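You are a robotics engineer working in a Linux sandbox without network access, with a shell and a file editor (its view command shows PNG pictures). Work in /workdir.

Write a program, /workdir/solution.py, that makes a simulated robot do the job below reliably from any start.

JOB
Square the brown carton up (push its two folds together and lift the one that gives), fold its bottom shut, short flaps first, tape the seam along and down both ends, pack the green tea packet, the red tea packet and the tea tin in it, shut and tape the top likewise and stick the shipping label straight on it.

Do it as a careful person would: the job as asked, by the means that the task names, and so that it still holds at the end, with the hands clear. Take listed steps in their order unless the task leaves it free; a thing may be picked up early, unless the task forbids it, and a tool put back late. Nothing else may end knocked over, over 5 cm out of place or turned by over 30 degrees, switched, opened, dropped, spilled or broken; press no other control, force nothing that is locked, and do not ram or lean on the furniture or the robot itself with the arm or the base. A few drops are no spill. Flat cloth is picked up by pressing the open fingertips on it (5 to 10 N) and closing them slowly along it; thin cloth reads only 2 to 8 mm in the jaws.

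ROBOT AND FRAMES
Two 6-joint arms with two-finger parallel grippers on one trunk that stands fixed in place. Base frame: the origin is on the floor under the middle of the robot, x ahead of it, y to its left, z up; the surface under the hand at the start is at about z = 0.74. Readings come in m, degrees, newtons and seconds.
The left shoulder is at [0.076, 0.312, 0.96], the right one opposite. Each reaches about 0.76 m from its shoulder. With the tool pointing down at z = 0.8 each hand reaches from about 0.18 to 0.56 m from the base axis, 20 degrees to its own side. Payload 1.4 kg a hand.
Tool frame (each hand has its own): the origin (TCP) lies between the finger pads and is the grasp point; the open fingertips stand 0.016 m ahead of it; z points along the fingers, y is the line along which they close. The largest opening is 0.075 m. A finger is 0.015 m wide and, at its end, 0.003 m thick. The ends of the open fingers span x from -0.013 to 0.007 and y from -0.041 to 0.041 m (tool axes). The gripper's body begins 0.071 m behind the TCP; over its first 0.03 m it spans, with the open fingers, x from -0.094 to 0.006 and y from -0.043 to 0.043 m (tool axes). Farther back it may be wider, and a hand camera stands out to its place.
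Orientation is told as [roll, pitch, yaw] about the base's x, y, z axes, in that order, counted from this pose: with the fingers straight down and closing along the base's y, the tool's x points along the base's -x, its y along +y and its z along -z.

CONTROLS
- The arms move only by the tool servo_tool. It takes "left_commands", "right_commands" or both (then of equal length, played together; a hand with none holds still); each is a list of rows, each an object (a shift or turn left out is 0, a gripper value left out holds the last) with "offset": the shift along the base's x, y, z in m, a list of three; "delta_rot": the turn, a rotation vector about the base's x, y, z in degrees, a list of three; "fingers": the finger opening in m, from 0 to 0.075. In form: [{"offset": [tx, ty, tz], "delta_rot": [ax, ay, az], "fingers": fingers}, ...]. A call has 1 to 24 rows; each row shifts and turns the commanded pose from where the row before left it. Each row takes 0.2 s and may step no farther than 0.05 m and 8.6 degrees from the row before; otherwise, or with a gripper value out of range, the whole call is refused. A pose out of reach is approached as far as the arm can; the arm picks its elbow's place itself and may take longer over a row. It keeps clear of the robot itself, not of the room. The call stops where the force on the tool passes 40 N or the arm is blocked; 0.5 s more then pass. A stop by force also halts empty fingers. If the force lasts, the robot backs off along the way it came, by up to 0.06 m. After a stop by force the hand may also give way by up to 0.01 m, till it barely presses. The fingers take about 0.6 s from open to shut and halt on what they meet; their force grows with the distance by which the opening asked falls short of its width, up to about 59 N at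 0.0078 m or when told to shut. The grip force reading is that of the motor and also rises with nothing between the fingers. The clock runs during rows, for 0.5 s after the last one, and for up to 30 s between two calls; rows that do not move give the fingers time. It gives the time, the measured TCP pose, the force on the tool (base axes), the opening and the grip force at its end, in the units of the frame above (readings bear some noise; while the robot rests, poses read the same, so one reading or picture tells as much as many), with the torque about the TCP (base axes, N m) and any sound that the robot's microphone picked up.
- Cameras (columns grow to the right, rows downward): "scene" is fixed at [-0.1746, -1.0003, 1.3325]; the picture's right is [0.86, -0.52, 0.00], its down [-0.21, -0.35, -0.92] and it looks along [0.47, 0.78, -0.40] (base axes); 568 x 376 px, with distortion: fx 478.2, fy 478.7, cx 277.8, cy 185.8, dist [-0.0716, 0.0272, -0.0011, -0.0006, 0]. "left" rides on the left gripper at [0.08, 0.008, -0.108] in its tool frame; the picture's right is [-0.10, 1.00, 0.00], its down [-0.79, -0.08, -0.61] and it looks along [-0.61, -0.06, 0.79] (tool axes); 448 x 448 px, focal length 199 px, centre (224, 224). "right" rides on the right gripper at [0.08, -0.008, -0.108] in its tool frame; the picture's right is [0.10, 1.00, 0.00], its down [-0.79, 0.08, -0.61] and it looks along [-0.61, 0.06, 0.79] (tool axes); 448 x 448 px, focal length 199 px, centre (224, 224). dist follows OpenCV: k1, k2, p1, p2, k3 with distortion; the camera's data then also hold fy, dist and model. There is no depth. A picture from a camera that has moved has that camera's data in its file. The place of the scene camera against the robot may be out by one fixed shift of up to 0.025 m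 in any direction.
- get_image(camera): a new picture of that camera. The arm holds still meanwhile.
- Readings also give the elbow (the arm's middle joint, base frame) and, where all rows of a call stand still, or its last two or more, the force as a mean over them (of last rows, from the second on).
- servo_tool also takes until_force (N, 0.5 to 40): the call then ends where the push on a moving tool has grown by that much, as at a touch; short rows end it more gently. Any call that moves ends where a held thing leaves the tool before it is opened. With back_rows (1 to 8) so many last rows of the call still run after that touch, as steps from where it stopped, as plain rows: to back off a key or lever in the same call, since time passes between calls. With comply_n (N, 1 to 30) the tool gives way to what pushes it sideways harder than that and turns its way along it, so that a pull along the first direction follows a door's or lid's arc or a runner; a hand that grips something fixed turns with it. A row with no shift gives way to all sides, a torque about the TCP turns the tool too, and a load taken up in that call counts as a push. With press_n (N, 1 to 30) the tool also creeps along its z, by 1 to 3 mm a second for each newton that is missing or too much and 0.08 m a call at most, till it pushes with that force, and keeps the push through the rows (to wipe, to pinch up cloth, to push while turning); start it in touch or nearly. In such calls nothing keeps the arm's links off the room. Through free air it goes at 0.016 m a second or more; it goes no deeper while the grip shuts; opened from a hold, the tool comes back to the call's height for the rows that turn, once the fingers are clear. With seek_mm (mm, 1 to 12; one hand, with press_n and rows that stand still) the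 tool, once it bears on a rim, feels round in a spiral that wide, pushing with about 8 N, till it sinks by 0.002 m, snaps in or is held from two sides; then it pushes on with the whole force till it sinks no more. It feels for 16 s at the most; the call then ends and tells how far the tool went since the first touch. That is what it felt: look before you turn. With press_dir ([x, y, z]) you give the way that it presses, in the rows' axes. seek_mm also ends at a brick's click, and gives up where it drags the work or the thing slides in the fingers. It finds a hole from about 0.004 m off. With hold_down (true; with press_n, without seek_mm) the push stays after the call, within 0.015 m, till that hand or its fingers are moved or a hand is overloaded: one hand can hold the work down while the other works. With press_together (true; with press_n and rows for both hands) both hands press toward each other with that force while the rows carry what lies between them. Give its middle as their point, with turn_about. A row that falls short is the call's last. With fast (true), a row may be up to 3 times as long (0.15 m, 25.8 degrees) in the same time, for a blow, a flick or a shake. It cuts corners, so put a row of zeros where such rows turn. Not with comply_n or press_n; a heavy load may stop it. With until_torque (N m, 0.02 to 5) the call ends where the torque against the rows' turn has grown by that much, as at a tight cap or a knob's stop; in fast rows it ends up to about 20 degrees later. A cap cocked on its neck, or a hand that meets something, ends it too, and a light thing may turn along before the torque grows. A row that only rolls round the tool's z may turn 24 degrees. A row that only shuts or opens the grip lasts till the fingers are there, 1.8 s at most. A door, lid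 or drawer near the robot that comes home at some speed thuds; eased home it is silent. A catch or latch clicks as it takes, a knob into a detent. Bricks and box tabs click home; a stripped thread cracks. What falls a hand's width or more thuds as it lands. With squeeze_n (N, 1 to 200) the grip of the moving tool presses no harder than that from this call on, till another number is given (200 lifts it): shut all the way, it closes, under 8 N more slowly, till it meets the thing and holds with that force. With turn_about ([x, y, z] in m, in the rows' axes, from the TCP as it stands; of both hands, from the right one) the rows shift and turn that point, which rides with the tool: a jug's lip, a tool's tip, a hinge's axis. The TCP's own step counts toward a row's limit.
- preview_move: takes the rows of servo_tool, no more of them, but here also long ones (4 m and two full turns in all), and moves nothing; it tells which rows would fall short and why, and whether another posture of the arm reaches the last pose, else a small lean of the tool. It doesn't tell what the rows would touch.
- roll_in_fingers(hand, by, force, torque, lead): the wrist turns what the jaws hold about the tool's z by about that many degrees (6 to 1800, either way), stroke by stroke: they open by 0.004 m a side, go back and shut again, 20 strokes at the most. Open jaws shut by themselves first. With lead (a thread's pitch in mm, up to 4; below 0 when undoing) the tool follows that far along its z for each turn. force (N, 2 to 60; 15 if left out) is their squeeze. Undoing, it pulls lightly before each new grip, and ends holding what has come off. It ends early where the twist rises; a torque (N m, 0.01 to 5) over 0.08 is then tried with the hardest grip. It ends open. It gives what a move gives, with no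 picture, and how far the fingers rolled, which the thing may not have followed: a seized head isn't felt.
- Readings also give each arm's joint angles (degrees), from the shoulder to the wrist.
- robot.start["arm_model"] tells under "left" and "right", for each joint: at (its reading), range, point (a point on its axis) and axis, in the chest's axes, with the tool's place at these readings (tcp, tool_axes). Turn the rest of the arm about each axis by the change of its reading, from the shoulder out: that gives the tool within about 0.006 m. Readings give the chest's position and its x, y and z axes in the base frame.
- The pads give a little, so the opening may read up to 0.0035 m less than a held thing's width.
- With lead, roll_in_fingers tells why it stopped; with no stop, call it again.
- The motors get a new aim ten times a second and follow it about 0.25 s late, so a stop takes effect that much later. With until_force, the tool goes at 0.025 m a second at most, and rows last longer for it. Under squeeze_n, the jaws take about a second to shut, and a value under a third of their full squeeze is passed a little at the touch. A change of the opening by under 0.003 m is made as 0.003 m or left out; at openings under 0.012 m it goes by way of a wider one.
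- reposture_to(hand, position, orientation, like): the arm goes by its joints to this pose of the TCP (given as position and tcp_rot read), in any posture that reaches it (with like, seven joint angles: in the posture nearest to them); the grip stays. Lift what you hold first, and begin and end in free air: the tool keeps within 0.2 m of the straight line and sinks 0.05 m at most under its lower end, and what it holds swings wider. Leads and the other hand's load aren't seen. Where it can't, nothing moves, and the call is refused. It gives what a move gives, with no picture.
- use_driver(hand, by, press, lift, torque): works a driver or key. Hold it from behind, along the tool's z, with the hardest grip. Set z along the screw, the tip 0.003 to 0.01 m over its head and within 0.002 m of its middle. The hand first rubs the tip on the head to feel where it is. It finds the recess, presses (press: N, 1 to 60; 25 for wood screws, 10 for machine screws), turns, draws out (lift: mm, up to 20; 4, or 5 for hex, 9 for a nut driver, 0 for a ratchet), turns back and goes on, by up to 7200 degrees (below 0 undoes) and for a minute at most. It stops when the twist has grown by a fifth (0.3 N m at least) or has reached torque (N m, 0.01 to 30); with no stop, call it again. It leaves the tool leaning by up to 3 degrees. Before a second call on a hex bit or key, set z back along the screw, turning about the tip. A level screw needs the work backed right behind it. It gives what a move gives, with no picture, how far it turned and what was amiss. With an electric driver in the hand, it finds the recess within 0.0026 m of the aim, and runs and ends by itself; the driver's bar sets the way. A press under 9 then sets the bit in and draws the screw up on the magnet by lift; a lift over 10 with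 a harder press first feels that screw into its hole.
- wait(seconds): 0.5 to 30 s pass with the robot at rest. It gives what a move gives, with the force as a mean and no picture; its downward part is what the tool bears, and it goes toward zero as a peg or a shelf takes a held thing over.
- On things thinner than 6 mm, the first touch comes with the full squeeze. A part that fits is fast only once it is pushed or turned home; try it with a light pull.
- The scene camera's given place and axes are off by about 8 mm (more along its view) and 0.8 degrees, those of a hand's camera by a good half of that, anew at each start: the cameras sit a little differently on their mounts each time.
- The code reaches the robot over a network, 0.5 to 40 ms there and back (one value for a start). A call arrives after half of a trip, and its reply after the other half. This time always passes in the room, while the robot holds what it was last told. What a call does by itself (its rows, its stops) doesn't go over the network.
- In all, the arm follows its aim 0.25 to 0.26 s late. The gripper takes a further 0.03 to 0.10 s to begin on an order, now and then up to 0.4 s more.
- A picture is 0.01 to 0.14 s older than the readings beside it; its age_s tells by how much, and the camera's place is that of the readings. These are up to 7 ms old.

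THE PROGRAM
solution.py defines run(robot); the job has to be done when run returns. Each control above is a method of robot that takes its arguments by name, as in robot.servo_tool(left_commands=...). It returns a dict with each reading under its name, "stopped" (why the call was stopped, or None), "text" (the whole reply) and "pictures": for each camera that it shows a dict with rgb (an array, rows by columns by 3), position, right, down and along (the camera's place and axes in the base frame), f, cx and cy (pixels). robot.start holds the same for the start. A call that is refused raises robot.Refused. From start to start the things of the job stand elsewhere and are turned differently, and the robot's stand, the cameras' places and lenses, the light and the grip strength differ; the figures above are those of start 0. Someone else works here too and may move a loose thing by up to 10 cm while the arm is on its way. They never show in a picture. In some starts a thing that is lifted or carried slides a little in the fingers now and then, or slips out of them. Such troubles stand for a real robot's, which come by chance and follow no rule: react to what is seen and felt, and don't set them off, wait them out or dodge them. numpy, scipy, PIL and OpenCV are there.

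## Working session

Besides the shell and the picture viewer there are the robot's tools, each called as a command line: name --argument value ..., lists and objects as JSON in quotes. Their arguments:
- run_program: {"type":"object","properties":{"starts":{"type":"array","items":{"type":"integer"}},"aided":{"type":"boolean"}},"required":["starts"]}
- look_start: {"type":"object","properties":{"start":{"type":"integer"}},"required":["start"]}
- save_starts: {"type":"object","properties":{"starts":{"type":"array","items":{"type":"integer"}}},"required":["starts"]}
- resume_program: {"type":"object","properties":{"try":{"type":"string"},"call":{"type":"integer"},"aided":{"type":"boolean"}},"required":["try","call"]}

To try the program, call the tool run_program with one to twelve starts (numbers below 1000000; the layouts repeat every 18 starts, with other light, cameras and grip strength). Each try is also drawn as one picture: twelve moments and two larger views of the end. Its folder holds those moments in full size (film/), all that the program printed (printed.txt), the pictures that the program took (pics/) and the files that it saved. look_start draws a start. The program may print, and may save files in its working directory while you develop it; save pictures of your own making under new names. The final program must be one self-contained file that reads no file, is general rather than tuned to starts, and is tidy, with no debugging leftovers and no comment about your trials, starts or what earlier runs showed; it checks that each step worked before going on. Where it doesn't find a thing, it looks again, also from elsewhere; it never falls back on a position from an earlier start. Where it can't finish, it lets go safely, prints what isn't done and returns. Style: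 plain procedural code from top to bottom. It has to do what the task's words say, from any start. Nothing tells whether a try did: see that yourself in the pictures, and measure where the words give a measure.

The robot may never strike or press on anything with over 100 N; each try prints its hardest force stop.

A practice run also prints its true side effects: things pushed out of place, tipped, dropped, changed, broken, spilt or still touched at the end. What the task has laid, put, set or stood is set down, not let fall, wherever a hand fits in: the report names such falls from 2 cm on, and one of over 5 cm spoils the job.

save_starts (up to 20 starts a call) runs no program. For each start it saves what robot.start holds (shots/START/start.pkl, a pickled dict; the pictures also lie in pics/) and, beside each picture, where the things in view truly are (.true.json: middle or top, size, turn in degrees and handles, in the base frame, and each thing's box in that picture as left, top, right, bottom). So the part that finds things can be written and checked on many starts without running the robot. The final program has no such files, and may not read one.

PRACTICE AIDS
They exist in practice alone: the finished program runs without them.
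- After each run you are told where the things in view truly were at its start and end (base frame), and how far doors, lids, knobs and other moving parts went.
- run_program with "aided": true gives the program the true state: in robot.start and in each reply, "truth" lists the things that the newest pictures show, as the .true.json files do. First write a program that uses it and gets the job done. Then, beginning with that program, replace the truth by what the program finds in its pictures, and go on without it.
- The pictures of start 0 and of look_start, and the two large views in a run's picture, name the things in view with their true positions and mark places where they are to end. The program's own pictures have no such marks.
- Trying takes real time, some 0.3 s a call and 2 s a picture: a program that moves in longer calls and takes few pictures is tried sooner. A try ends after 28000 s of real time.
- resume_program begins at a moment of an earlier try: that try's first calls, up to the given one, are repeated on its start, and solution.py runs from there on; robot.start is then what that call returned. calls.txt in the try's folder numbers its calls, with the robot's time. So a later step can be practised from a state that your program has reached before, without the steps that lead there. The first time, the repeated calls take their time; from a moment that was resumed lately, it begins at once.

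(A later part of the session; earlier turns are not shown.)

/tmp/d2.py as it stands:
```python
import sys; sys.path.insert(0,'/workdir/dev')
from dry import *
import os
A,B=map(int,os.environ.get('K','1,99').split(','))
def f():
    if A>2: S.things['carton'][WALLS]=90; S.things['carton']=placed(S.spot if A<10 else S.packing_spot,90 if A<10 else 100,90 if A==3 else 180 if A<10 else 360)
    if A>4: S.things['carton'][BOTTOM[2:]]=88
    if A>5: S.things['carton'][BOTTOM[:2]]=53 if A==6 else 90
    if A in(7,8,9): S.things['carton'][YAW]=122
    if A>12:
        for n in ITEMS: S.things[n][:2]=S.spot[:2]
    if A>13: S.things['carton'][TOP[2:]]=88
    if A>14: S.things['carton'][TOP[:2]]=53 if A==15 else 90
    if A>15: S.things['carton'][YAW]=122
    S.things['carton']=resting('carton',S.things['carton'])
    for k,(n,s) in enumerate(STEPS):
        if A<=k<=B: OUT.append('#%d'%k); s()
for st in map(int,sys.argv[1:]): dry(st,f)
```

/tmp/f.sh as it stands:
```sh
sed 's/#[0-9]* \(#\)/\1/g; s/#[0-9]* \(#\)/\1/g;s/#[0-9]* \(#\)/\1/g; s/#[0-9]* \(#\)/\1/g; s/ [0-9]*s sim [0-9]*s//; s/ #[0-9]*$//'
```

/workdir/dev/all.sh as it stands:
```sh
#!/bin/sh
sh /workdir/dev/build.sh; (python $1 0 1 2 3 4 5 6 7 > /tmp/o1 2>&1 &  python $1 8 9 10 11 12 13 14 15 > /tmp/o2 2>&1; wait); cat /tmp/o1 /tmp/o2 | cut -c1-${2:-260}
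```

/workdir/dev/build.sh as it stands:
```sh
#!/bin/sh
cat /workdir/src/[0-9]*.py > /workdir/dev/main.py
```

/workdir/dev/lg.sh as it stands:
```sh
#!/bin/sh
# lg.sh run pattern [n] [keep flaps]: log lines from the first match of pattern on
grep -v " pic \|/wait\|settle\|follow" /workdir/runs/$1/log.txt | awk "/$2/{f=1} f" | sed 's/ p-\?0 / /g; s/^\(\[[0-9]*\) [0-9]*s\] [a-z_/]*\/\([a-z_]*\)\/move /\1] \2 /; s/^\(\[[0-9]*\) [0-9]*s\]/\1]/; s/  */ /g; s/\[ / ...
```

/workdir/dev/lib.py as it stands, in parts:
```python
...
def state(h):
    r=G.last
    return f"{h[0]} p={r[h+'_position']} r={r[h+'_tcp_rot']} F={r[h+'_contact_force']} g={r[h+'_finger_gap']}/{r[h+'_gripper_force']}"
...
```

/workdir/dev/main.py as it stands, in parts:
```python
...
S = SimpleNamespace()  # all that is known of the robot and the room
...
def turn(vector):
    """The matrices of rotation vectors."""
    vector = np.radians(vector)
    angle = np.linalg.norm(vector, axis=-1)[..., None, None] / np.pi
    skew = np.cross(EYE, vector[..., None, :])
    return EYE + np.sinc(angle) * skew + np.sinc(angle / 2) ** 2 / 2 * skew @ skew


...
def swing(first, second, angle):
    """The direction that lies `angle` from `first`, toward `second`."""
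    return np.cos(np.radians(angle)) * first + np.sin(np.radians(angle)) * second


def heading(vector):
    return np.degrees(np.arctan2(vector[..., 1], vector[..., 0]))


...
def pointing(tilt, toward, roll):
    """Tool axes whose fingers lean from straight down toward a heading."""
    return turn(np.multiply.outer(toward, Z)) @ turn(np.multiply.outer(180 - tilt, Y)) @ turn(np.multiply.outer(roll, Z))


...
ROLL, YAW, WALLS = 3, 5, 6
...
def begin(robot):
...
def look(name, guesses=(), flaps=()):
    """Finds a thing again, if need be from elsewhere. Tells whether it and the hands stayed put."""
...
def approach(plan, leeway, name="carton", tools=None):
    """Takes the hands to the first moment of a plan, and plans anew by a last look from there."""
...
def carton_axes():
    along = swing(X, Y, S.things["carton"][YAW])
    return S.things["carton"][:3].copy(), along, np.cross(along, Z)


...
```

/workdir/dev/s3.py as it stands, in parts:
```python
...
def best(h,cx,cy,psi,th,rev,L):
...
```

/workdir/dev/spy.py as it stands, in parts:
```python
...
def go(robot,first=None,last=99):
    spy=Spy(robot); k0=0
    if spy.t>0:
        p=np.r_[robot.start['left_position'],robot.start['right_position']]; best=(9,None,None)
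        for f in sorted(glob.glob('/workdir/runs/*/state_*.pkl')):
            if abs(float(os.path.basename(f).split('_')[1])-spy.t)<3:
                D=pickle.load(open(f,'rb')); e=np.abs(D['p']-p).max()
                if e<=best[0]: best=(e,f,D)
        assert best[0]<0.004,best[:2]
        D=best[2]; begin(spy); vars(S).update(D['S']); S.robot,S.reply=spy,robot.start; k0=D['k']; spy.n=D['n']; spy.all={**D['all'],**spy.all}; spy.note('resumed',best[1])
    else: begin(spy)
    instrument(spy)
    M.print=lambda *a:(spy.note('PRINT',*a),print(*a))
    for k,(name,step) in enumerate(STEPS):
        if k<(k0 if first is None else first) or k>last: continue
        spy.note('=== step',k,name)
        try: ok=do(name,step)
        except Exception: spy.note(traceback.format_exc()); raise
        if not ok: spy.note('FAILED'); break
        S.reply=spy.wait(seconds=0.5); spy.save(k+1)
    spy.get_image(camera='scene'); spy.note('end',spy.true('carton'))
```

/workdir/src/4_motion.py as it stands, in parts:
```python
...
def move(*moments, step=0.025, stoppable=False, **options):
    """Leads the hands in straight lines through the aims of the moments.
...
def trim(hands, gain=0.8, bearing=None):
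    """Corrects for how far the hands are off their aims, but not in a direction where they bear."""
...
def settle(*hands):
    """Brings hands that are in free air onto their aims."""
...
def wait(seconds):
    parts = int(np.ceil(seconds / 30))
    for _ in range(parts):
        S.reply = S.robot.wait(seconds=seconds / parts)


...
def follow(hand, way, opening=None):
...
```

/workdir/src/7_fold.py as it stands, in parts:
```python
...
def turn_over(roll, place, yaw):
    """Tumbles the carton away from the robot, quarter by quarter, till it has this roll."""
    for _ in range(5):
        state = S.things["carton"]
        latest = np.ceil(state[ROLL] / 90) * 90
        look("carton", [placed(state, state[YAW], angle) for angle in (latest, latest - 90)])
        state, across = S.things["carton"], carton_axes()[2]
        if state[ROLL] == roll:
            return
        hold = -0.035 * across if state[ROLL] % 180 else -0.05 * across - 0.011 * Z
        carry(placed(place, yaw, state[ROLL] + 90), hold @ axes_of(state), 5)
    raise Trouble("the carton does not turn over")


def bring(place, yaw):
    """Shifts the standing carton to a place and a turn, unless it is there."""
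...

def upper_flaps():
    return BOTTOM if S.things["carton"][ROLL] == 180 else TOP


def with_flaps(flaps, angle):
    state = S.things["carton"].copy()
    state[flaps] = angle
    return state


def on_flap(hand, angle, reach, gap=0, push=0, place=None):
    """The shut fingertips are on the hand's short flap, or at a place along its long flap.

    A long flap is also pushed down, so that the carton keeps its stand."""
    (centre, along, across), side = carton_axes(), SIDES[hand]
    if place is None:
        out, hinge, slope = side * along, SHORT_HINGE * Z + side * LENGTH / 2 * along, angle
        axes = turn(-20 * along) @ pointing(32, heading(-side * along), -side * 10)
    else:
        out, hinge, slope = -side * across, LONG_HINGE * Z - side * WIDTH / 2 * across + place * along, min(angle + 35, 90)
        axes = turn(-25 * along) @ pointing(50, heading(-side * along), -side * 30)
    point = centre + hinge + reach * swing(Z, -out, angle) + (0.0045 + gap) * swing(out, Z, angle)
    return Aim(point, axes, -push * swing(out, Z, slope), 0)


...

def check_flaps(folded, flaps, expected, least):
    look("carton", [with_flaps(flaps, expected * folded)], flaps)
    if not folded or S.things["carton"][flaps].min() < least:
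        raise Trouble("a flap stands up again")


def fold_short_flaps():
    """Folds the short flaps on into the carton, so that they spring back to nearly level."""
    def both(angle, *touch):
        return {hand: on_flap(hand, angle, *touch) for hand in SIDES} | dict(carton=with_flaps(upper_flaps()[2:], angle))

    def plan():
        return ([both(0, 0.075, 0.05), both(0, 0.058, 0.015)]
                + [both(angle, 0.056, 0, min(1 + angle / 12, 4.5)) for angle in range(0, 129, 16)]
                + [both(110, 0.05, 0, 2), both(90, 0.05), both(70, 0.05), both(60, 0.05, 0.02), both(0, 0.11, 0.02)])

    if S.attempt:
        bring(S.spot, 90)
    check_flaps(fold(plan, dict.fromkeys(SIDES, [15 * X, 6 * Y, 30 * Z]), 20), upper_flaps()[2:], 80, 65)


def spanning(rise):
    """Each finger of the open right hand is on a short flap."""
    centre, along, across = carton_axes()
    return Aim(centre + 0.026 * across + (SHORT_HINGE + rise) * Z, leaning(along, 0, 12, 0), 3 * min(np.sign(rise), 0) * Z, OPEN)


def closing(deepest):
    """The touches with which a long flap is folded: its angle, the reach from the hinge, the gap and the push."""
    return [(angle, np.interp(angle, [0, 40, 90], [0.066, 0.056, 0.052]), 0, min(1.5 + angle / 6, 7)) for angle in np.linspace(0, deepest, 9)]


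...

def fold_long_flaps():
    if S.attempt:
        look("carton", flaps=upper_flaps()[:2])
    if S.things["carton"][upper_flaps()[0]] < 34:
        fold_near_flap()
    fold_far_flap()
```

```bash
cd /workdir; python - <<'E'
s=open('dev/spy.py').read()
s=s.replace("D=best[2]; begin(spy); vars(S)","D=best[2]; vars(S)")
open('dev/spy.py','w').write(s)
s=open('src/7_fold.py').read()
s=s.replace('''        if state[ROLL] == roll:
            return
        hold''','''        if state[ROLL] == roll:
            return bring(place, yaw)
        hold''')
s=s.replace('''    if S.attempt:
        bring(S.spot, 90)
    check''','''    if S.attempt:
        bring(S.spot, 90)
    check''')
s=s.replace('''    if S.attempt:
        look("carton", flaps=upper_flaps()[:2])
    if S.things''','''    if S.attempt:
        look("carton", flaps=upper_flaps()[:2])
        bring(S.spot, 90)
    if S.things''')
open('src/7_fold.py','w').write(s)
E
sh dev/build.sh; sh dev/lg.sh 054_start0 "step 2" 60 | cut -c1-150
```

```text
[98] ## === step 2 square the carton up
[104] ## look carton True 0.42 (426 -160 777) r90 y95.4 w26.4  TRUE (433 -160 777) r90 y94.9 w26.4  cpu1
[105] come_down l e=[1 2 -1]/1 F=[-1 1 3] r e=[-1 1 1]/0 F=[-1 0 2] g70 (433 -160 777) r90 y94.9 w26.4 
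[109] come_down l e=[-6 7 -1]/2 F=[-2 2 5] r e=[-3 0 1]/0 F=[-1 0 1] g70 (433 -160 777) r90 y94.9 w26.4 
[110] raise_walls l e=[-5 1 0]/1 F=[0 1 1] r e=[-2 2 -3]/1 F=[4 -6 1] g70 (432 -149 774) r90 y94.5 w23.8 
[111] raise_walls l e=[-4 0 1]/1 F=[-2 8 -2] r e=[-2 8 0]/1 F=[1 -13 4] g71 (433 -144 780) r90 y94.9 w29.2 
[112] raise_walls l e=[-5 1 0]/1 F=[-3 8 0] r e=[-1 7 1]/1 F=[0 -10 7] g71 (432 -132 796) r90 y94.9 w44.6 
[113] raise_walls l e=[-5 2 1]/2 F=[0 7 1] r e=[0 4 0]/0 F=[-1 -8 9] g72 (431 -118 808) r90 y94.8 w58.9 
[114] raise_walls l e=[-5 3 0]/1 F=[2 3 0] r e=[0 5 1]/1 F=[0 -7 11] g71 (429 -102 816) r90 y94.9 w72.5 
[115] raise_walls l e=[-5 3 0]/2 F=[-4 5 0] r e=[1 2 0]/1 F=[3 -6 11] g72 (428 -92 818) r90 p-1 y94.8 w81.1 
[116] raise_walls l e=[-3 -7 8]/2 F=[1 3 -4] r e=[2 1 -3]/1 F=[-3 -4 2] g71 (430 -96 819) r90 y94.5 w84.2 
[117] raise_walls l e=[-3 -7 7]/1 F=[-3 6 4] r e=[2 0 -3]/1 F=[3 -2 4] g71 (430 -97 819) r90 y94.5 w84.0 
[118] raise_walls l e=[2 -9 0]/0 F=[-5 9 4] r e=[2 0 -3]/1 F=[2 -3 5] g71 (434 -124 818) r90 y94.3 w85.6 
[119] raise_walls l e=[1 -9 0]/0 F=[-5 8 2] r e=[1 -1 -4]/1 F=[-4 -3 2] g71 (435 -150 818) r90 y93.8 w85.4 
[120] raise_walls l e=[0 -8 -4]/1 F=[2 1 -3] r e=[-4 2 -3]/1 F=[2 -2 2] g71 (433 -163 819) r90 y93.5 w88.9 
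[121] raise_walls l e=[3 -9 4]/1 F=[0 2 1] r e=[-4 2 -4]/1 F=[-3 -1 0] g70 (436 -178 818) r90 y93.1 w93.2 
[122] raise_walls l e=[5 -16 7]/3 F=[-1 4 2] r e=[0 -2 -6]/0 F=[2 -2 2] g70 (438 -176 817) r90 y93.3 w101.5 
[123] raise_walls l e=[5 -17 4]/1 F=[-4 8 2] r e=[1 -5 -9]/1 F=[4 -4 4] g70 (438 -173 815) r90 y93.0 w108.3 
[124] crease r e=[0 -6 -9]/1 F=[0 -1 23] g72 (438 -170 813) r90 y93.0 w111.3 
[125] crease l e=[1 -6 -13]/3 F=[2 -4 -2] (438 -165 811) r90 y93.1 w115.7 
[126] withdraw l e=[0 -3 -15]/4 F=[2 -2 -3] (438 -164 811) r90 y93.0 w115.8 
[128] crease r e=[-3 -19 -6]/4 F=[-2 -12 30] g70 (435 -138 796) r90 y92.8 w135.1 
[131] crease r e=[-3 5 -4]/1 F=[1 0 2] g70 (437 -164 816) r90 y92.1 w104.7 
[132] crease r e=[4 0 -3]/1 F=[1 0 -2] g70 (437 -179 818) r90 y92.0 w93.7 
[138] ## look carton True 0.46 (427 -182 818) r90 y91.7 w92.5  TRUE (437 -179 818) r90 y92.0 w93.1  cpu3
[139] (437 -179 818) r90 y92.0 w93.1 
[139] ## === step 3 turn its bottom up
[143] ## look carton True 0.48 (429 -180 818) r90 y91.6 w93.6  TRUE (437 -179 818) r90 y92.0 w93.1  cpu1
[149] ## look carton True 0.49 (430 -181 818) r90 y91.9 w93.0  TRUE (437 -179 818) r90 y92.1 w93.1  cpu1
[150] <lambda>/turn_over/carry/move l e=[-3 3 -6]/2 F=[1 -1 2] r e=[-7 3 -5]/2 F=[-1 -2 2] (437 -179 818) r90 y92.1 w93.1 
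[154] <lambda>/turn_over/carry/move l e=[1 -4 5]/2 F=[-2 9 5] r e=[2 0 3]/1 F=[2 -8 -3] (440 -182 819) r90 y93.1 w91.1 
[155] <lambda>/turn_over/carry/move l e=[-2 -1 0]/1 F=[-5 6 -1] r e=[0 2 4]/1 F=[-5 -4 -2] (439 -96 896) r152 y91.7 w88.7 
[156] <lambda>/turn_over/carry/move l e=[-1 -1 3]/1 F=[0 6 5] r e=[1 2 5]/0 F=[0 -5 3] (437 -96 881) r159 y92.0 w87.6 
[157] <lambda>/turn_over/carry/move l e=[2 0 -2]/0 F=[3 -2 0] r e=[1 -2 2]/0 F=[-4 1 -1] (534 -94 866) r180 y92.0 w87.0 
[158] <lambda>/turn_over/carry/move l e=[0 1 -1]/1 F=[0 -2 1] r e=[-1 -2 0]/1 F=[3 -1 1] (534 -94 866) r180 y92.0 w87.0 
[162] ## look carton True 0.54 (528 -95 865) r180 y91.4 w87.1  TRUE (534 -94 866) r180 y92.0 w87.0  cpu1
[163] (534 -94 866) r180 y92.0 w87.0 
[163] ## === step 4 fold the short bottom flaps
[169] ## look carton True 0.57 (527 -95 865) r180 y91.4 w86.9  TRUE (533 -94 866) r180 y92.0 w87.0  cpu1
[170] fold l e=[1 -1 0]/1 F=[-7 2 -3] r e=[-1 1 -2]/1 F=[7 0 2] (534 -94 866) r180 y92.0 w87.0 
[174] fold l e=[1 -1 7]/1 F=[-6 5 -3] r e=[-2 1 1]/1 F=[2 -2 1] (533 -96 866) r180 y91.9 w86.9 
[175] fold l e=[0 4 2]/1 F=[-5 7 -1] r e=[-1 -4 -4]/1 F=[6 -5 3] (534 -96 866) r180 y92.0 w86.6 
[176] fold l e=[-1 5 -2]/1 F=[-4 7 0] r e=[-2 -3 -4]/1 F=[6 -4 4] (534 -96 866) r180 y92.0 w86.6 
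[177] fold l e=[-2 3 -3]/1 F=[-1 5 4] r e=[-1 -3 -4]/1 F=[6 -4 3] (534 -96 866) r180 y92.1 w86.5 
[178] fold l e=[-2 5 -2]/1 F=[0 5 7] r e=[0 -5 -2]/1 F=[5 -6 4] (534 -95 866) r180 y92.1 w86.6 
[179] fold l e=[0 3 -4]/1 F=[0 3 6] r e=[0 -3 1]/1 F=[-1 -4 5] (535 -96 866) r180 y91.9 w87.4 
[180] fold l e=[1 -4 -2]/1 F=[0 0 3] r e=[2 1 2]/0 F=[-1 -3 7] (535 -92 866) r180 y92.0 w87.4 
[181] fold l e=[-1 -2 -4]/1 F=[5 -4 2] r e=[-1 5 1]/1 F=[1 1 4] (535 -92 866) r180 y92.0 w87.4 
[182] fold l e=[-1 1 -3]/0 F=[6 -5 2] r e=[1 2 3]/1 F=[-1 2 4] (535 -92 866) r180 y92.0 w87.4 
[183] fold l e=[0 0 -1]/0 F=[4 -5 0] r e=[1 0 0]/1 F=[0 1 4] (535 -92 866) r180 y92.0 w87.4 
[184] fold l e=[0 0 -1]/0 F=[5 -4 0] r e=[1 0 -1]/0 F=[-5 1 2] (535 -92 866) r180 y92.0 w87.4 
[187] fold l e=[1 -2 4]/1 F=[-1 0 -3] r e=[0 4 2]/1 F=[-8 1 -3] (536 -95 866) r180 y92.0 w87.4 
[191] ## look carton True 0.55 (529 -96 865) r180 y91.6 w86.9  TRUE (535 -95 866) r180 y92.0 w87.4  cpu1
[192] (535 -95 866) r180 y92.0 w87.4 
[192] ## === step 5 fold the long bottom flaps
[198] ## look carton True 0.52 (530 -96 865) r180 y91.1 w87.3  TRUE (535 -95 866) r180 y92.0 w87.4  cpu1
[199] fold l e=[-1 2 0]/1 F=[-1 0 2] r e=[8 3 15]/3 F=[4 -3 8] (540 -94 869) r182 y92.0 w87.4 
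[203] fold l e=[4 0 4]/1 F=[-5 3 0] r e=[10 3 11]/3 F=[2 -3 15] (535 -95 866) r180 y92.0 w87.7 
[204] fold l e=[-1 -1 2]/0 F=[-6 1 -1] r e=[9 3 9]/3 F=[3 -4 15] (539 -96 866) r180 y92.0 w88.6 
[205] fold l e=[-6 -2 -1]/2 F=[-10 3 2] r e=[15 2 9]/4 F=[6 0 15] (541 -96 866) r180 y92.0 w89.0 
```

resume_program --try "054_start1" --call 199 --aided true

```text
start 1: the program ran to its end; ended at 580 s after 137 calls; force stops 0; side effects: none; picture: runs/056_start1/film.png
truly, at the start (base frame, m): brown carton middle [0.429, -0.195, 0.742], turned -76.0 degrees; tea packet middle [0.346, 0.146, 0.768], turned -90.0 degrees; brown carton inside top [0.386, -0.206, 0.818], turned -76.0 degrees; tea packet middle [0.346, -0.016, 0.768], turned -90.0 degrees; tea tin middle [0.346, 0.065, 0.768], turned -90.0 degrees; shipping label middle [0.516, 0.065, 0.823], turned -90.0 degrees; parts board middle [0.446, 0.065, 0.744], turned -90.0 degrees; brown carton left bottom flap middle [0.339, -0.187, 0.748], turned to 0.0 degrees (shut 90.0, open 0.0); brown carton front bottom flap middle [0.343, -0.217, 0.742], turned to 0.1 degrees (shut 90.0, open 0.0); label feeder middle [0.542, 0.065, 0.785], turned -90.0 degrees; brown carton left wall middle [0.421, -0.166, 0.748], turned to 2.0 degrees (shut 90.0, open 0.0); tea towel middle [0.429, 0.296, 0.768], its own corners [[0.437, 0.395, 0.749], [0.537, 0.352, 0.745], [0.493, 0.296, 0.775], [0.313, 0.304, 0.745]], 17% lying open; washing tub middle [0.446, 0.315, 0.77], turned -90.0 degrees; brown carton back bottom flap middle [0.38, -0.362, 0.751], turned to 0.0 degrees (shut 90.0, open 0.0); brown carton left top flap middle [0.504, -0.145, 0.748], turned to 0.0 degrees (shut 90.0, open 0.0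); brown carton front top flap middle [0.515, -0.173, 0.742], turned to 0.1 degrees (shut 90.0, open 0.0)
truly, at the end (base frame, m): brown carton middle [0.388, -0.18, 0.866], turned -106.0 degrees; tea packet middle [0.346, 0.146, 0.768], turned -90.0 degrees; brown carton inside top [0.462, -0.202, 0.911], turned -106.0 degrees; tea packet middle [0.344, -0.01, 0.768], turned -86.0 degrees; tea tin middle [0.346, 0.065, 0.768], turned -90.0 degrees; shipping label middle [0.516, 0.065, 0.823], turned -90.0 degrees; brown carton front bottom flap middle [0.389, -0.181, 0.955], turned to 1.4 degrees (shut 90.0, open 0.0); brown carton back bottom flap middle [0.538, -0.218, 0.955], turned to -0.7 degrees (shut 90.0, open 0.0); brown carton right bottom flap middle [0.442, -0.265, 0.92], turned to 80.1 degrees (shut 90.0, open 0.0); brown carton left bottom flap middle [0.484, -0.133, 0.919], turned to 80.8 degrees (shut 90.0, open 0.0); brown carton back wall middle [0.537, -0.218, 0.866], turned to 87.7 degrees (shut 90.0, open 0.0); brown carton right wall middle [0.433, -0.302, 0.866], turned to 92.3 degrees (shut 90.0, open 0.0); brown carton left wall middle [0.493, -0.096, 0.866], turned to 92.3 degrees (shut 90.0, open 0.0); brown carton front top flap middle [0.388, -0.18, 0.778], turned to -0.6 degrees (shut 90.0, open 0.0); brown carton right top flap middle [0.433, -0.302, 0.782], turned to -0.0 degrees (shut 90.0, open 0.0); brown carton back top flap middle [0.536, -0.217, 0.778], turned to 2.0 degrees (shut 90.0, open 0.0)
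truly, parts that move: brown carton left bottom flap turns from 90 (shut) to 0 (open) degrees: 0 at the start, 0 to 133.5 on the way, 80.8 at the end; brown carton front bottom flap turns from 90 (shut) to 0 (open) degrees: 0.1 at the start, -1.1 to 4 on the way, 1.4 at the end; brown carton left wall turns from 90 (shut) to 0 (open) degrees: 2 at the start, 2 to 135.1 on the way, 92.3 at the end; brown carton back bottom flap turns from 90 (shut) to 0 (open) degrees: 0 at the start, -0.8 to 0.1 on the way, -0.7 at the end; brown carton left top flap turns from 90 (shut) to 0 (open) degrees: 0 at the start, 0 to 0 on the way, 0 at the end; brown carton front top flap turns from 90 (shut) to 0 (open) degrees: 0.1 at the start, -1.1 to 1.4 on the way, -0.6 at the end; brown carton back wall turns from 90 (shut) to 0 (open) degrees: 178 at the start, 44.9 to 178 on the way, 87.7 at the end; brown carton right bottom flap turns from 90 (shut) to 0 (open) degrees: -0 at the start, -0 to 131.4 on the way, 80.1 at the end
Could not fold the long bottom flaps: a flap stands up again.
Could not fold the long bottom flaps: a flap stands up again.
Could not fold the long bottom flaps: a flap stands up again.
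```

```bash
cd /workdir; sh dev/lg.sh 056_start1 "step 5" 16 1
```

```text
[199] ## === step 5 fold the long bottom flaps
[205] ## look carton True 0.43 (419 -201 865) r180 y91.8 w87.8 [0 0 88 88|0 0 0 0] TRUE (417 -197 866) r180 y92.8 w87.5 [-1 -1 81 79|1 0 nan -0] cpu1
[206] fold l e=[0 0 -1]/1 F=[0 0 2] r e=[-2 -5 2]/1 F=[2 1 1] g75 (417 -197 866) r180 y92.8 w87.5 [-1 -1 81 79|1 0 nan -0]
[210] fold l e=[0 0 0]/0 F=[1 -2 0] r e=[-6 -1 -1]/1 F=[-1 0 4] g75 (418 -197 866) r180 y92.8 w87.5 [-1 -1 100 101|1 0 nan -0]
[211] fold l e=[2 3 2]/1 F=[-4 4 -1] r e=[-3 0 -2]/1 F=[-2 0 3] g75 (420 -197 866) r180 y92.7 w87.4 [0 -1 101 102|1 2 nan -0]
[212] fold l e=[0 5 -3]/1 F=[-4 4 -1] r e=[2 1 -1]/0 F=[0 -1 4] g75 (425 -196 867) r180 y91.7 w87.4 [3 -1 101 102|1 3 nan -0]
[213] fold l e=[-2 4 -6]/2 F=[-5 3 -1] r e=[4 0 -1]/1 F=[2 1 1] g75 (430 -195 866) r180 y89.7 w88.0 [4 -1 101 102|1 3 nan -0]
[214] fold l e=[-5 6 -9]/2 F=[-5 3 0] r e=[4 1 0]/1 F=[3 2 0] g75 (434 -195 866) r180 y87.4 w88.7 [4 -1 100 101|0 2 nan -0]
[215] fold l e=[-5 3 -8]/2 F=[-5 4 -1] r e=[1 1 0]/0 F=[-1 0 0] g75 (438 -195 866) r180 y84.9 w91.0 [3 -1 100 101|0 2 nan -0]
[216] fold l e=[-8 1 -5]/2 F=[-3 2 2] r e=[0 1 0]/0 F=[4 0 1] g75 (442 -196 866) r180 y83.1 w92.5 [3 -1 100 101|0 2 nan -0]
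[217] fold l e=[-6 -1 -3]/2 F=[-3 1 3] r e=[0 0 0]/0 F=[3 0 1] g75 (448 -198 866) r180 y80.8 w92.5 [3 -1 100 101|0 2 nan -0]
[218] fold l e=[-2 -1 0]/1 F=[-3 1 3] r e=[-1 0 0]/0 F=[1 0 0] g75 (454 -200 866) r180 y78.5 w92.5 [3 -1 100 100|-0 2 nan -0]
[219] fold l e=[1 1 -1]/0 F=[-2 0 2] r e=[-1 -1 0]/0 F=[2 0 2] g75 (458 -201 866) r180 y76.7 w92.4 [2 -1 100 100|-1 2 nan -0]
[220] fold l e=[2 1 -1]/0 F=[-2 1 2] r e=[-1 -1 0]/0 F=[-3 -1 0] g75 (459 -202 866) r180 y76.3 w92.4 [2 -1 100 100|-1 2 nan -0]
[221] fold l e=[2 1 -1]/1 F=[-4 5 0] r e=[-2 0 0]/0 F=[3 1 3] g75 (460 -202 866) r180 y76.1 w92.4 [2 -1 100 101|-1 2 nan -0]
[223] fold l e=[5 -6 13]/3 F=[1 -1 -1] r e=[1 0 3]/1 F=[-4 -2 -2] g75 (460 -201 866) r180 y75.9 w92.3 [1 -1 81 80|-1 2 nan -0]
```

```bash
cd /workdir; python - <<'E'
s=open('src/7_fold.py').read()
i=s.index('def on_flap('); j=s.index('def check_flaps')
s=s[:i]+'''def on_flap(hand, angle, reach, gap=0, push=0, long=False):
    """The shut fingertips are on the hand's own short flap, or long flap: the left hand's is the near one."""
    (centre, along, across), side = carton_axes(), SIDES[hand]
    if long:
        out, hinge = -side * across, LONG_HINGE * Z - side * (WIDTH / 2 * across - 0.003 * along)
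        axes = turn(-25 * along) @ pointing(50, heading(-side * along), -side * 30)
    else:
        out, hinge = side * along, SHORT_HINGE * Z + side * LENGTH / 2 * along
        axes = turn(-20 * along) @ pointing(32, heading(-side * along), -side * 10)
    normal = swing(out, Z, angle)
    return Aim(centre + hinge + reach * swing(Z, -out, angle) + (0.0045 + gap) * normal, axes, -push * normal, 0)


def fold(plan, leeway, seconds):
    """Folds flaps by a plan, holds them at the deepest and lets them rise again.

    Gives False, with the hands clear, where a flap did not follow."""
    _, beside, *moments = approach(plan, leeway)
    deepest = np.argmax([moment["carton"][upper_flaps()].sum() for moment in moments])
    move(beside)
    settle(*SIDES)
    for k, moment in enumerate(moments[:deepest + 1] + [moments[deepest]] * 2):
        move(moment, step=0.012)
        if max(map(lag, SIDES)) > 0.022:
            S.bias = {hand: 0.3 * bias for hand, bias in S.bias.items()}
            move(*moments[min(k, deepest)::-1], beside, moments[-1], step=0.012)
            return False
        trim(["left"], 0.6, moment.get("bearing"))
        trim(["right"], 0.6)
    wait(seconds)
    S.bias = {hand: 0.5 * bias for hand, bias in S.bias.items()}
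    move(*moments[deepest + 1:], step=0.012)
    return True


'''+s[j:]
i=s.index('def closing('); j=s.index('def fold_long_flaps')
s=s[:i]+'''def on_edge(angle, rise):
    """The side of the shut left fingers bears down on the near long flap's edge, so that the carton keeps its stand."""
    centre, along, across = carton_axes()
    edge = centre + LONG_HINGE * Z - (WIDTH + CARD) / 2 * across + 0.075 * along + FLAP * swing(Z, across, angle)
    force = np.interp(angle, [0, 15, 35], [1, 2, 0]) * across - np.interp(angle, [25, 66], [9, 5.5]) * Z
    axes = pointing(80, heading(across) - 40, 0)
    return Aim(edge + rise * Z + axes @ [-0.008, 0, 0.016], axes, force * (rise == 0), 0)


def fold_near_flap():
    """Folds the near long flap while the other hand keeps the short ones down, which would block it."""
    def both(right_rise, angle, left_rise):
        short = 80 if right_rise > 0 else 97
        return dict(right=spanning(right_rise), left=on_edge(angle, left_rise), bearing=swing(Z, carton_axes()[2], angle),
                    carton=with_flaps(upper_flaps(), [angle, 0, short, short]))

    def plan():
        return ([both(0.12, 0, 0.04), both(0.035, 0, 0.012), both(-0.005, 0, 0.003)]
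                + [both(-0.005, angle, 0) for angle in (0, 8, 16, 26, 36, 46, 56, 66)]
                + [both(-0.005, 45, 0.002), both(0.02, 35, 0.012), both(0.12, 0, 0.04)])

    check_flaps(fold(plan, {"left": [12 * X, 3 * Y], "right": [12 * Y, 3 * Z]}, 10), upper_flaps()[:1], 40, 32)


def fold_far_flap():
    """Holds the carton by the shut near flap and folds the far one. Both spring back half way."""
    def both(near, far):
        left, right = on_flap("left", *near, long=True), on_flap("right", *far, long=True)
        return dict(left=left._replace(force=left.force - right.force * [1, 1, 0] * (near[0] > 90)), right=right,
                    bearing=Z if near[0] > 90 else None, carton=with_flaps(upper_flaps(), [near[0], far[0], 88, 88]))

    def plan():
        shut, beside, clear = (91, 0.052, 0, 11), (0, 0.06, 0.015), (0, 0.11, 0.03)
        closing = [(angle, np.interp(angle, [50, 90], [0.06, 0.052]), 0, min(2 + angle / 5, 6)) for angle in np.linspace(0, 91, 9)]
        return ([both((40, 0.07, 0.06), clear), both((40, 0.06, 0.012), beside)]
                + [both(touch, beside) for touch in closing[5:]] + [both(shut, touch) for touch in closing]
                + [both(touch, touch) for touch in ((70, 0.055, 0, 2), (50, 0.055), (30, 0.055, 0.02), clear)])

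    check_flaps(fold(plan, dict.fromkeys(SIDES, ANY_WAY), 15), upper_flaps()[:2], 53, 42)


'''+s[j:]
s=s.replace("[0]] < 34:","[0]] < 32:")
open('src/7_fold.py','w').write(s)
E
K=5,5 sh dev/all.sh /tmp/d2.py 420 | sh /tmp/f.sh;K=14,14 sh dev/all.sh /tmp/d2.py 420 | sh /tmp/f.sh
```

```text
0 spot [420. -96.]
1 spot [ 420. -197.]
2 spot [420. -93.]
3 spot [ 420. -186.]
4 spot [ 480. -297.]
5 spot [ 420. -103.]
6 spot [ 420. -246.]
7 spot [ 370. -141.]
8 spot [ 420. -103.]
9 spot [ 425. -229.]
10 spot [ 412. -166.]
11 spot [ 424. -148.]
12 spot [ 420. -195.]
13 spot [ 382. -191.]
14 spot [ 439. -161.]
15 spot [ 420. -143.]
0 spot [420. -96.] #14 fold:c33{2r:carton3(b20) 3r:carton3(b20) 4r:carton3(b20) 5r:carton3(b20) 6r:carton3(b20) 7r:carton3(b20) 8r:carton3(b20) 9r:carton3(b20),hands2 10r:carton3(b20) 11r:carton3(b20)} fold:c16{11l:carton2(b6)}
1 spot [ 420. -197.] #14 fold:c33{2r:carton3(b20) 3r:carton3(b20) 4r:carton3(b20) 5r:carton3(b20) 6r:carton3(b20) 7r:carton3(b20) 8r:carton3(b20) 9r:carton3(b20),hands2 10r:carton3(b20) 11r:carton3(b20)} fold:c40{2l:carton3(b7) 11l:carton1(b6) 12l:carton-5(b6) 13l:carton3(b6)}
2 spot [420. -93.] #14 fold:c33{2r:carton3(b20) 3r:carton3(b20) 4r:carton3(b20) 5r:carton3(b20) 6r:carton3(b20) 7r:carton3(b20) 8r:carton3(b20) 9r:carton3(b20),hands2 10r:carton3(b20) 11r:carton3(b20)} fold:c16{11l:carton1(b6)}
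3 spot [ 420. -186.] #14 fold:c33{2r:carton3(b20) 3r:carton3(b20) 4r:carton3(b20) 5r:carton3(b20) 6r:carton3(b20) 7r:carton3(b20) 8r:carton3(b20) 9r:carton3(b20),hands2 10r:carton3(b20) 11r:carton3(b20)} fold:c36{11l:carton-4(b6) 12l:carton0(b7) 13l:carton4(b7)}
4 spot [ 480. -297.] #14 fold:c33{2r:carton3(b20) 3r:carton3(b20) 4r:carton3(b20) 5r:carton3(b20) 6r:carton3(b20) 7r:carton3(b20) 8r:carton3(b20) 9r:carton3(b20),hands2 10r:carton3(b20) 11r:carton3(b20)} fold:c186{9l:carton0(b14) 10l:carton-11(b6) 11l:carton-12(b15) 12l:carton-15(b15) 13l:carton-2(b15) 16l:carton-2(b15)}
5 spot [ 420. -103.] #14 fold:c33{2r:carton3(b20) 3r:carton3(b20) 4r:carton3(b20) 5r:carton3(b20) 6r:carton3(b20) 7r:carton3(b20) 8r:carton3(b20) 9r:carton3(b20),hands2 10r:carton3(b20) 11r:carton3(b20)} fold:c15{11l:carton2(b6)}
6 spot [ 420. -246.] #14 fold:c33{2r:carton3(b20) 3r:carton3(b20) 4r:carton3(b20) 5r:carton3(b20) 6r:carton3(b20) 7r:carton3(b20) 8r:carton3(b20) 9r:carton3(b20),hands2 10r:carton3(b20) 11r:carton3(b20)} fold:c33{11l:carton1(b6) 12l:carton-4(b6)}
7 spot [ 370. -141.] #14 fold:c33{2r:carton3(b20) 3r:carton3(b20) 4r:carton3(b20) 5r:carton3(b20) 6r:carton3(b20) 7r:carton3(b20) 8r:carton3(b20) 9r:carton3(b20),hands2 10r:carton3(b20) 11r:carton3(b20)} fold:c12{11l:carton3(b6)}
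8 spot [ 420. -103.] #14 fold:c33{2r:carton3(b20) 3r:carton3(b20) 4r:carton3(b20) 5r:carton3(b20) 6r:carton3(b20) 7r:carton3(b20) 8r:carton3(b20) 9r:carton3(b20),hands2 10r:carton3(b20) 11r:carton3(b20)} fold:c18{11l:carton1(b6) 12l:carton3(b6)}
9 spot [ 425. -229.] #14 fold:c33{2r:carton3(b20) 3r:carton3(b20) 4r:carton3(b20) 5r:carton3(b20) 6r:carton3(b20) 7r:carton3(b20) 8r:carton3(b20) 9r:carton3(b20),hands2 10r:carton3(b20) 11r:carton3(b20)} fold:c35{11l:carton2(b6) 12l:carton-4(b6) 13l:carton4(b6)}
10 spot [ 412. -166.] #14 fold:c33{2r:carton3(b20) 3r:carton3(b20) 4r:carton3(b20) 5r:carton3(b20) 6r:carton3(b20) 7r:carton3(b20) 8r:carton3(b20) 9r:carton3(b20),hands2 10r:carton3(b20) 11r:carton3(b20)} fold:c33{11l:carton2(b6) 12l:carton-4(b6)}
11 spot [ 424. -148.] #14 fold:c33{2r:carton3(b20) 3r:carton3(b20) 4r:carton3(b20) 5r:carton3(b20) 6r:carton3(b20) 7r:carton3(b20) 8r:carton3(b20) 9r:carton3(b20),hands2 10r:carton3(b20) 11r:carton3(b20)} fold:c36{11l:carton-5(b6) 12l:carton-0(b6)}
12 spot [ 420. -195.] #14 fold:c33{2r:carton3(b20) 3r:carton3(b20) 4r:carton3(b20) 5r:carton3(b20) 6r:carton3(b20) 7r:carton3(b20) 8r:carton3(b20) 9r:carton3(b20),hands2 10r:carton3(b20) 11r:carton3(b20)} fold:c37{11l:carton-1(b6) 12l:carton-5(b6)}
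13 spot [ 382. -191.] #14 fold:c33{2r:carton3(b20) 3r:carton3(b20) 4r:carton3(b20) 5r:carton3(b20) 6r:carton3(b20) 7r:carton3(b20) 8r:carton3(b20) 9r:carton3(b20),hands2 10r:carton3(b20) 11r:carton3(b20)} fold:c29{11l:carton-3(b6) 12l:carton1(b6)}
14 spot [ 439. -161.] #14 fold:c33{2r:carton3(b20) 3r:carton3(b20) 4r:carton3(b20) 5r:carton3(b20) 6r:carton3(b20) 7r:carton3(b20) 8r:carton3(b20) 9r:carton3(b20),hands2 10r:carton3(b20) 11r:carton3(b20)} fold:c36{11l:carton1(b6) 12l:carton-5(b6) 13l:carton4(b6)}
15 spot [ 420. -143.] #14 fold:c33{2r:carton3(b20) 3r:carton3(b20) 4r:carton3(b20) 5r:carton3(b20) 6r:carton3(b20) 7r:carton3(b20) 8r:carton3(b20) 9r:carton3(b20),hands2 10r:carton3(b20) 11r:carton3(b20)} fold:c31{11l:carton-4(b6) 12l:carton1(b7)}
```

```bash
cd /workdir; python - <<'E'
s=open('src/7_fold.py').read()
s=s.replace('''def upper_flaps():
    return BOTTOM if S.things["carton"][ROLL] == 180 else TOP
''','''def upper_flaps():
    """The near and the far long flap, then the short ones."""
    return BOTTOM if S.things["carton"][ROLL] == 180 else TOP[[1, 0, 2, 3]]
''')
open('src/7_fold.py','w').write(s)
E
K=14,14 sh dev/all.sh /tmp/d2.py 220 | sh /tmp/f.sh; cat src/8b_pack.py
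```

```text
0 spot [420. -96.]
1 spot [ 420. -197.]
2 spot [420. -93.]
3 spot [ 420. -186.]
4 spot [ 480. -297.]
5 spot [ 420. -103.]
6 spot [ 420. -246.]
7 spot [ 370. -141.]
8 spot [ 420. -103.]
9 spot [ 425. -229.]
10 spot [ 412. -166.]
11 spot [ 424. -148.]
12 spot [ 420. -195.]
13 spot [ 382. -191.]
14 spot [ 439. -161.]
15 spot [ 420. -143.]
# ---------------------------------------------------------------- packing

PACKING_YAW = 100


def in_carton(name):
    centre, along, across = carton_axes()
    offset = S.things[name][:3] - centre
    return abs(offset @ along) < LENGTH / 2 and abs(offset @ across) < WIDTH / 2


def is_free(name, state, margin, others):
    """Whether a thing in this state would keep a margin from the others."""
    points = outline(solids_of(name, state))[0]
    return clearance(np.c_[points, np.zeros(len(points))], [s for other in others if other != name for s in solids_of(other)]).min() > margin


def packing_tool(name):
    """The slanted grip with which the hand and its camera fit between the carton's ends."""
    return gripping(np.array([0 if name == "tea tin" else 0.02, 0, 0.016]), pointing(33, 0, 0))


def best_turn(hand, name, state, tool):
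    """The cost of taking a thing in this state, and by which of its turns that look alike."""
    return min((adapt([{hand: over(state + yaw * np.eye(6)[YAW], rise, 0.07)} for rise in (0, 0.1)], {hand: []}, {hand: tool}, [name])[0], yaw)
               for yaw in range(0, 360, 20 if name == "tea tin" else 180))


def set_within_reach(name):
    """The left hand sets a thing down beside the carton, where the right one can take it."""
    tool = gripping(np.array([0, 0, 0.016]), pointing(28, 0, 0))
    spots = [np.r_[x, S.left_end - y, TABLE, 0, 0, yaw] for x in np.arange(S.near + 0.05, S.far - 0.08, 0.03)
             for y in (0.045, 0.06, 0.08) for yaw in ((0,) if name == "tea tin" else (-25, 0))]
    spots = [spot for spot in spots if is_free(name, spot, 0.007, S.things)]
    if not spots:
        raise Trouble(f"there is no room for the {name}")
    spot = min(spots, key=lambda spot: best_turn("left", name, spot, tool)[0] + best_turn("right", name, spot, packing_tool(name))[0])
    spot[YAW] += best_turn("left", name, spot, tool)[1]
    if "left" not in S.carried:
        take("left", name, tool, [12 * Y], 15, best_turn("left", name, S.things[name], tool)[1], [spot])
        move(dict(left=shifted("left", 0.07 * Z)), step=0.012)
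    travel(dict(left=over(spot, 0.07)))
    settle("left")
    creep("left", over(spot, press=2))
    let_go("left", 0.068)
    move(dict(left=over(spot, 0.07)))
    park("left")
    look(name)


def slot(name, end, side):
    """The state of a thing in one end of the carton and so far to one side. It leans off that side."""
    centre, along, across = carton_axes()
    place = centre + end * (0.072 if name == "tea tin" else 0.052) * along + side * across
    return np.r_[place - (SHORT_HINGE - CARD / 2 - 0.08 * abs(side)) * Z, -190 * end * side, 0, heading(end * along)]


def pack(name):
    def plan(end, side):
        above, inside, down = (over(slot(name, end, side), rise) for rise in (0.205, 0.11, 0))
        return [dict(right=aim) for aim in (above._replace(axes=turn(-10 * Y) @ above.axes), inside, down._replace(force=-2 * Z))]

    if "right" not in S.carried:
        if not S.carried:
            bring(S.packing_spot, PACKING_YAW)
            look(name)
            if in_carton(name):
                return
        if S.carried or best_turn("right", name, S.things[name], packing_tool(name))[0] > 12:
            set_within_reach(name)
        take("right", name, packing_tool(name), [], 15, best_turn("right", name, S.things[name], packing_tool(name))[1])
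        move(dict(right=shifted("right", 0.08 * Z)), step=0.012)
    slots = [(end, side) for end in (-1, 1) for side in ((-0.044, -0.037, 0.037, 0.044) if name == "tea tin" else (-0.025, 0.025))
             if is_free(name, slot(name, end, side), 0.004, ITEMS)]
    if not slots:
        raise Trouble(f"there is no room for the {name}")
    end, side = min(slots, key=lambda choice: adapt(plan(*choice), {"right": []})[0])
    above, inside, down = approach(lambda: plan(end, side), {"right": []})
    move(above)
    settle("right")
    creep("right", inside["right"])
    creep("right", down["right"])
    let_go("right", GRIPPED[name] + 0.009)
    move(inside, above, step=0.015)
    look(name)
    if not in_carton(name):
        raise Trouble(f"the {name} is not in the carton")


# ---------------------------------------------------------------- labelling

def peeling(back, rise, opening=None):
    """The label is so far back from and above its place on the feeder."""
    state = S.things["feeder"]
    return dict(left=Aim(state[:3] + axes_of(state) @ [-back, 0, 0.073 + rise], axes_of(state), 0 * Z, opening))


def label_place(flip):
    centre, along, across = carton_axes()
    return np.r_[centre + 0.03 * across + (LONG_HINGE + CARD) * Z, 0, 0, heading(along) + flip]


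def laying(flip, ahead, rise, opening=None):
    """The label's held end is so far ahead of and above its place on the carton."""
    aim = over(label_place(flip), rise, opening)
    return dict(left=aim._replace(point=aim.point + ahead * aim.axes[:, 0]))


def dabbing(flip, x, y, rise, press=0):
    state = label_place(flip)
    return dict(right=Aim(state[:3] + axes_of(state) @ [x, y, rise], pointing(30, S.things["carton"][YAW] - 73, 0), -press * Z, 0))


def fetch_label():
    def plan():
        return [peeling(0.06, 0.03, 0.03), peeling(0.04, 0, 0.03), peeling(0, 0, 0.03), peeling(0.08, 0.04, 0), peeling(0.11, 0.12)]

    look("feeder")
    choices = [(flip, gripping(np.array([-0.043, 0, 0]), pointing(66, 0, roll))) for roll in (90, -90) for flip in (0, 180)]
    (_, tools), S.flip = min(((adapt(plan() + [laying(flip, 0.018, 0.11), laying(flip, 0, 0.015)], {"left": [4 * X]}, {"left": tool}), flip)
                              for flip, tool in choices), key=lambda pair: pair[0][0])
    _, before, at, *away = approach(plan, {"left": []}, "feeder", tools)
    move(before)
    settle("left")
    creep("left", at["left"])
    S.things["label"] = state_of(*at["left"][:2])
    hold("left", "label", 200, 0.7)
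    move(away[0], step=0.004)
    move(away[1], step=0.01)


def stick_label():
    """Lays the label's free end down, presses it while the left hand lets go, and dabs the rest on."""
    def plan():
        return [laying(S.flip, 0.018, 0.11) | dabbing(S.flip, 0.1, 0, 0.1), laying(S.flip, 0, 0.015) | dabbing(S.flip, 0.02, 0, 0)]

    if "label" not in S.things:
        fetch_label()
    if "left" in S.carried:
        approach(plan, {"left": [], "right": ANY_WAY})
        move(laying(S.flip, 0.018, 0.085), step=0.01)
        settle("left")
        move(*[laying(S.flip, *stage) for stage in ((0.018, 0.065), (0.015, 0.05), (0.008, 0.035), (0.003, 0.022), (0, 0.014))], step=0.005)
        move(dabbing(S.flip, 0.025, 0, 0.025))
        settle("right")
        move(dabbing(S.flip, 0.02, 0, 0, 8), step=0.006)
        let_go("left", 0.012)
        S.things["label"] = label_place(S.flip)
        move(laying(S.flip, -0.048, 0.024), step=0.004)
        move(laying(S.flip, -0.1, 0.08), step=0.01)
        park("left")
        move(dabbing(S.flip, 0.02, 0, 0.015), step=0.008)
        for x, y in ((0.043, 0.024), (0.043, -0.024), (0, -0.024), (0, 0.024), (-0.043, 0.024), (-0.043, -0.024)):
            move(dabbing(S.flip, x, y, 0.012))
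            move(dabbing(S.flip, x, y, 0, 6), dabbing(S.flip, x, y, 0, 6), dabbing(S.flip, x, y, 0.012), step=0.006)
        move(dabbing(S.flip, 0, 0, 0.1))
    look("label")
    miss = S.things["label"] - label_place(S.flip)
    if np.linalg.norm(miss[:3]) > 0.025 or abs(wrap(miss[YAW], 180)) > 6:
        raise Trouble("the label is not straight on the carton")
```

resume_program --try "054_start1" --call 199 --aided true

```text
start 1: the program ran to its end; ended at 575 s after 145 calls; force stops 0; side effects: none; picture: runs/057_start1/film.png
truly, at the start (base frame, m): brown carton middle [0.429, -0.195, 0.742], turned -76.0 degrees; tea packet middle [0.346, 0.146, 0.768], turned -90.0 degrees; brown carton inside top [0.386, -0.206, 0.818], turned -76.0 degrees; tea packet middle [0.346, -0.016, 0.768], turned -90.0 degrees; tea tin middle [0.346, 0.065, 0.768], turned -90.0 degrees; shipping label middle [0.516, 0.065, 0.823], turned -90.0 degrees; parts board middle [0.446, 0.065, 0.744], turned -90.0 degrees; brown carton left bottom flap middle [0.339, -0.187, 0.748], turned to 0.0 degrees (shut 90.0, open 0.0); brown carton front bottom flap middle [0.343, -0.217, 0.742], turned to 0.1 degrees (shut 90.0, open 0.0); label feeder middle [0.542, 0.065, 0.785], turned -90.0 degrees; brown carton left wall middle [0.421, -0.166, 0.748], turned to 2.0 degrees (shut 90.0, open 0.0); tea towel middle [0.429, 0.296, 0.768], its own corners [[0.437, 0.395, 0.749], [0.537, 0.352, 0.745], [0.493, 0.296, 0.775], [0.313, 0.304, 0.745]], 17% lying open; washing tub middle [0.446, 0.315, 0.77], turned -90.0 degrees; brown carton back bottom flap middle [0.38, -0.362, 0.751], turned to 0.0 degrees (shut 90.0, open 0.0); brown carton left top flap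 middle [0.504, -0.145, 0.748], turned to 0.0 degrees (shut 90.0, open 0.0); brown carton front top flap middle [0.515, -0.173, 0.742], turned to 0.1 degrees (shut 90.0, open 0.0)
truly, at the end (base frame, m): brown carton middle [0.289, -0.185, 0.866], turned -90.0 degrees; tea packet middle [0.346, 0.146, 0.768], turned -90.0 degrees; brown carton inside top [0.365, -0.185, 0.911], turned -90.0 degrees; tea packet middle [0.344, -0.01, 0.768], turned -86.0 degrees; shipping label middle [0.516, 0.065, 0.823], turned -90.0 degrees; brown carton front bottom flap middle [0.319, -0.185, 0.941], turned to 52.3 degrees (shut 90.0, open 0.0); brown carton back bottom flap middle [0.441, -0.188, 0.955], turned to 1.3 degrees (shut 90.0, open 0.0); brown carton left bottom flap middle [0.365, -0.118, 0.915], turned to 88.1 degrees (shut 90.0, open 0.0); brown carton right bottom flap middle [0.366, -0.255, 0.916], turned to 86.2 degrees (shut 90.0, open 0.0); brown carton back wall middle [0.442, -0.188, 0.866], turned to 91.3 degrees (shut 90.0, open 0.0); brown carton left wall middle [0.366, -0.08, 0.866], turned to 88.7 degrees (shut 90.0, open 0.0); brown carton right wall middle [0.366, -0.293, 0.866], turned to 88.7 degrees (shut 90.0, open 0.0); brown carton front top flap middle [0.29, -0.185, 0.778], turned to 1.6 degrees (shut 90.0, open 0.0); brown carton back top flap middle [0.443, -0.188, 0.778], turned to -0.8 degrees (shut 90.0, open 0.0); brown carton right top flap middle [0.365, -0.293, 0.782], turned to -0.0 degrees (shut 90.0, open 0.0); leaflet middle [0.712, -0.256, 0.873], turned -90.0 degrees
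truly, parts that move: brown carton left bottom flap turns from 90 (shut) to 0 (open) degrees: 0 at the start, 0 to 98.4 on the way, 88.1 at the end; brown carton front bottom flap turns from 90 (shut) to 0 (open) degrees: 0.1 at the start, -1.4 to 90.3 on the way, 52.3 at the end; brown carton left wall turns from 90 (shut) to 0 (open) degrees: 2 at the start, 2 to 88.7 on the way, 88.7 at the end; brown carton back bottom flap turns from 90 (shut) to 0 (open) degrees: 0 at the start, -3 to 9.6 on the way, 1.3 at the end; brown carton left top flap turns from 90 (shut) to 0 (open) degrees: 0 at the start, 0 to 0 on the way, 0 at the end; brown carton front top flap turns from 90 (shut) to 0 (open) degrees: 0.1 at the start, -10.1 to 11.5 on the way, 1.6 at the end; brown carton right bottom flap turns from 90 (shut) to 0 (open) degrees: 79.1 at the start, 79.1 to 98.8 on the way, 86.2 at the end; brown carton right wall turns from 90 (shut) to 0 (open) degrees: 87.5 at the start, 87.4 to 88.7 on the way, 88.7 at the end
Could not fold the long bottom flaps: a flap stands up again.
Could not fold the long bottom flaps: a flap stands up again.
Could not fold the long bottom flaps: a flap stands up again.
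```

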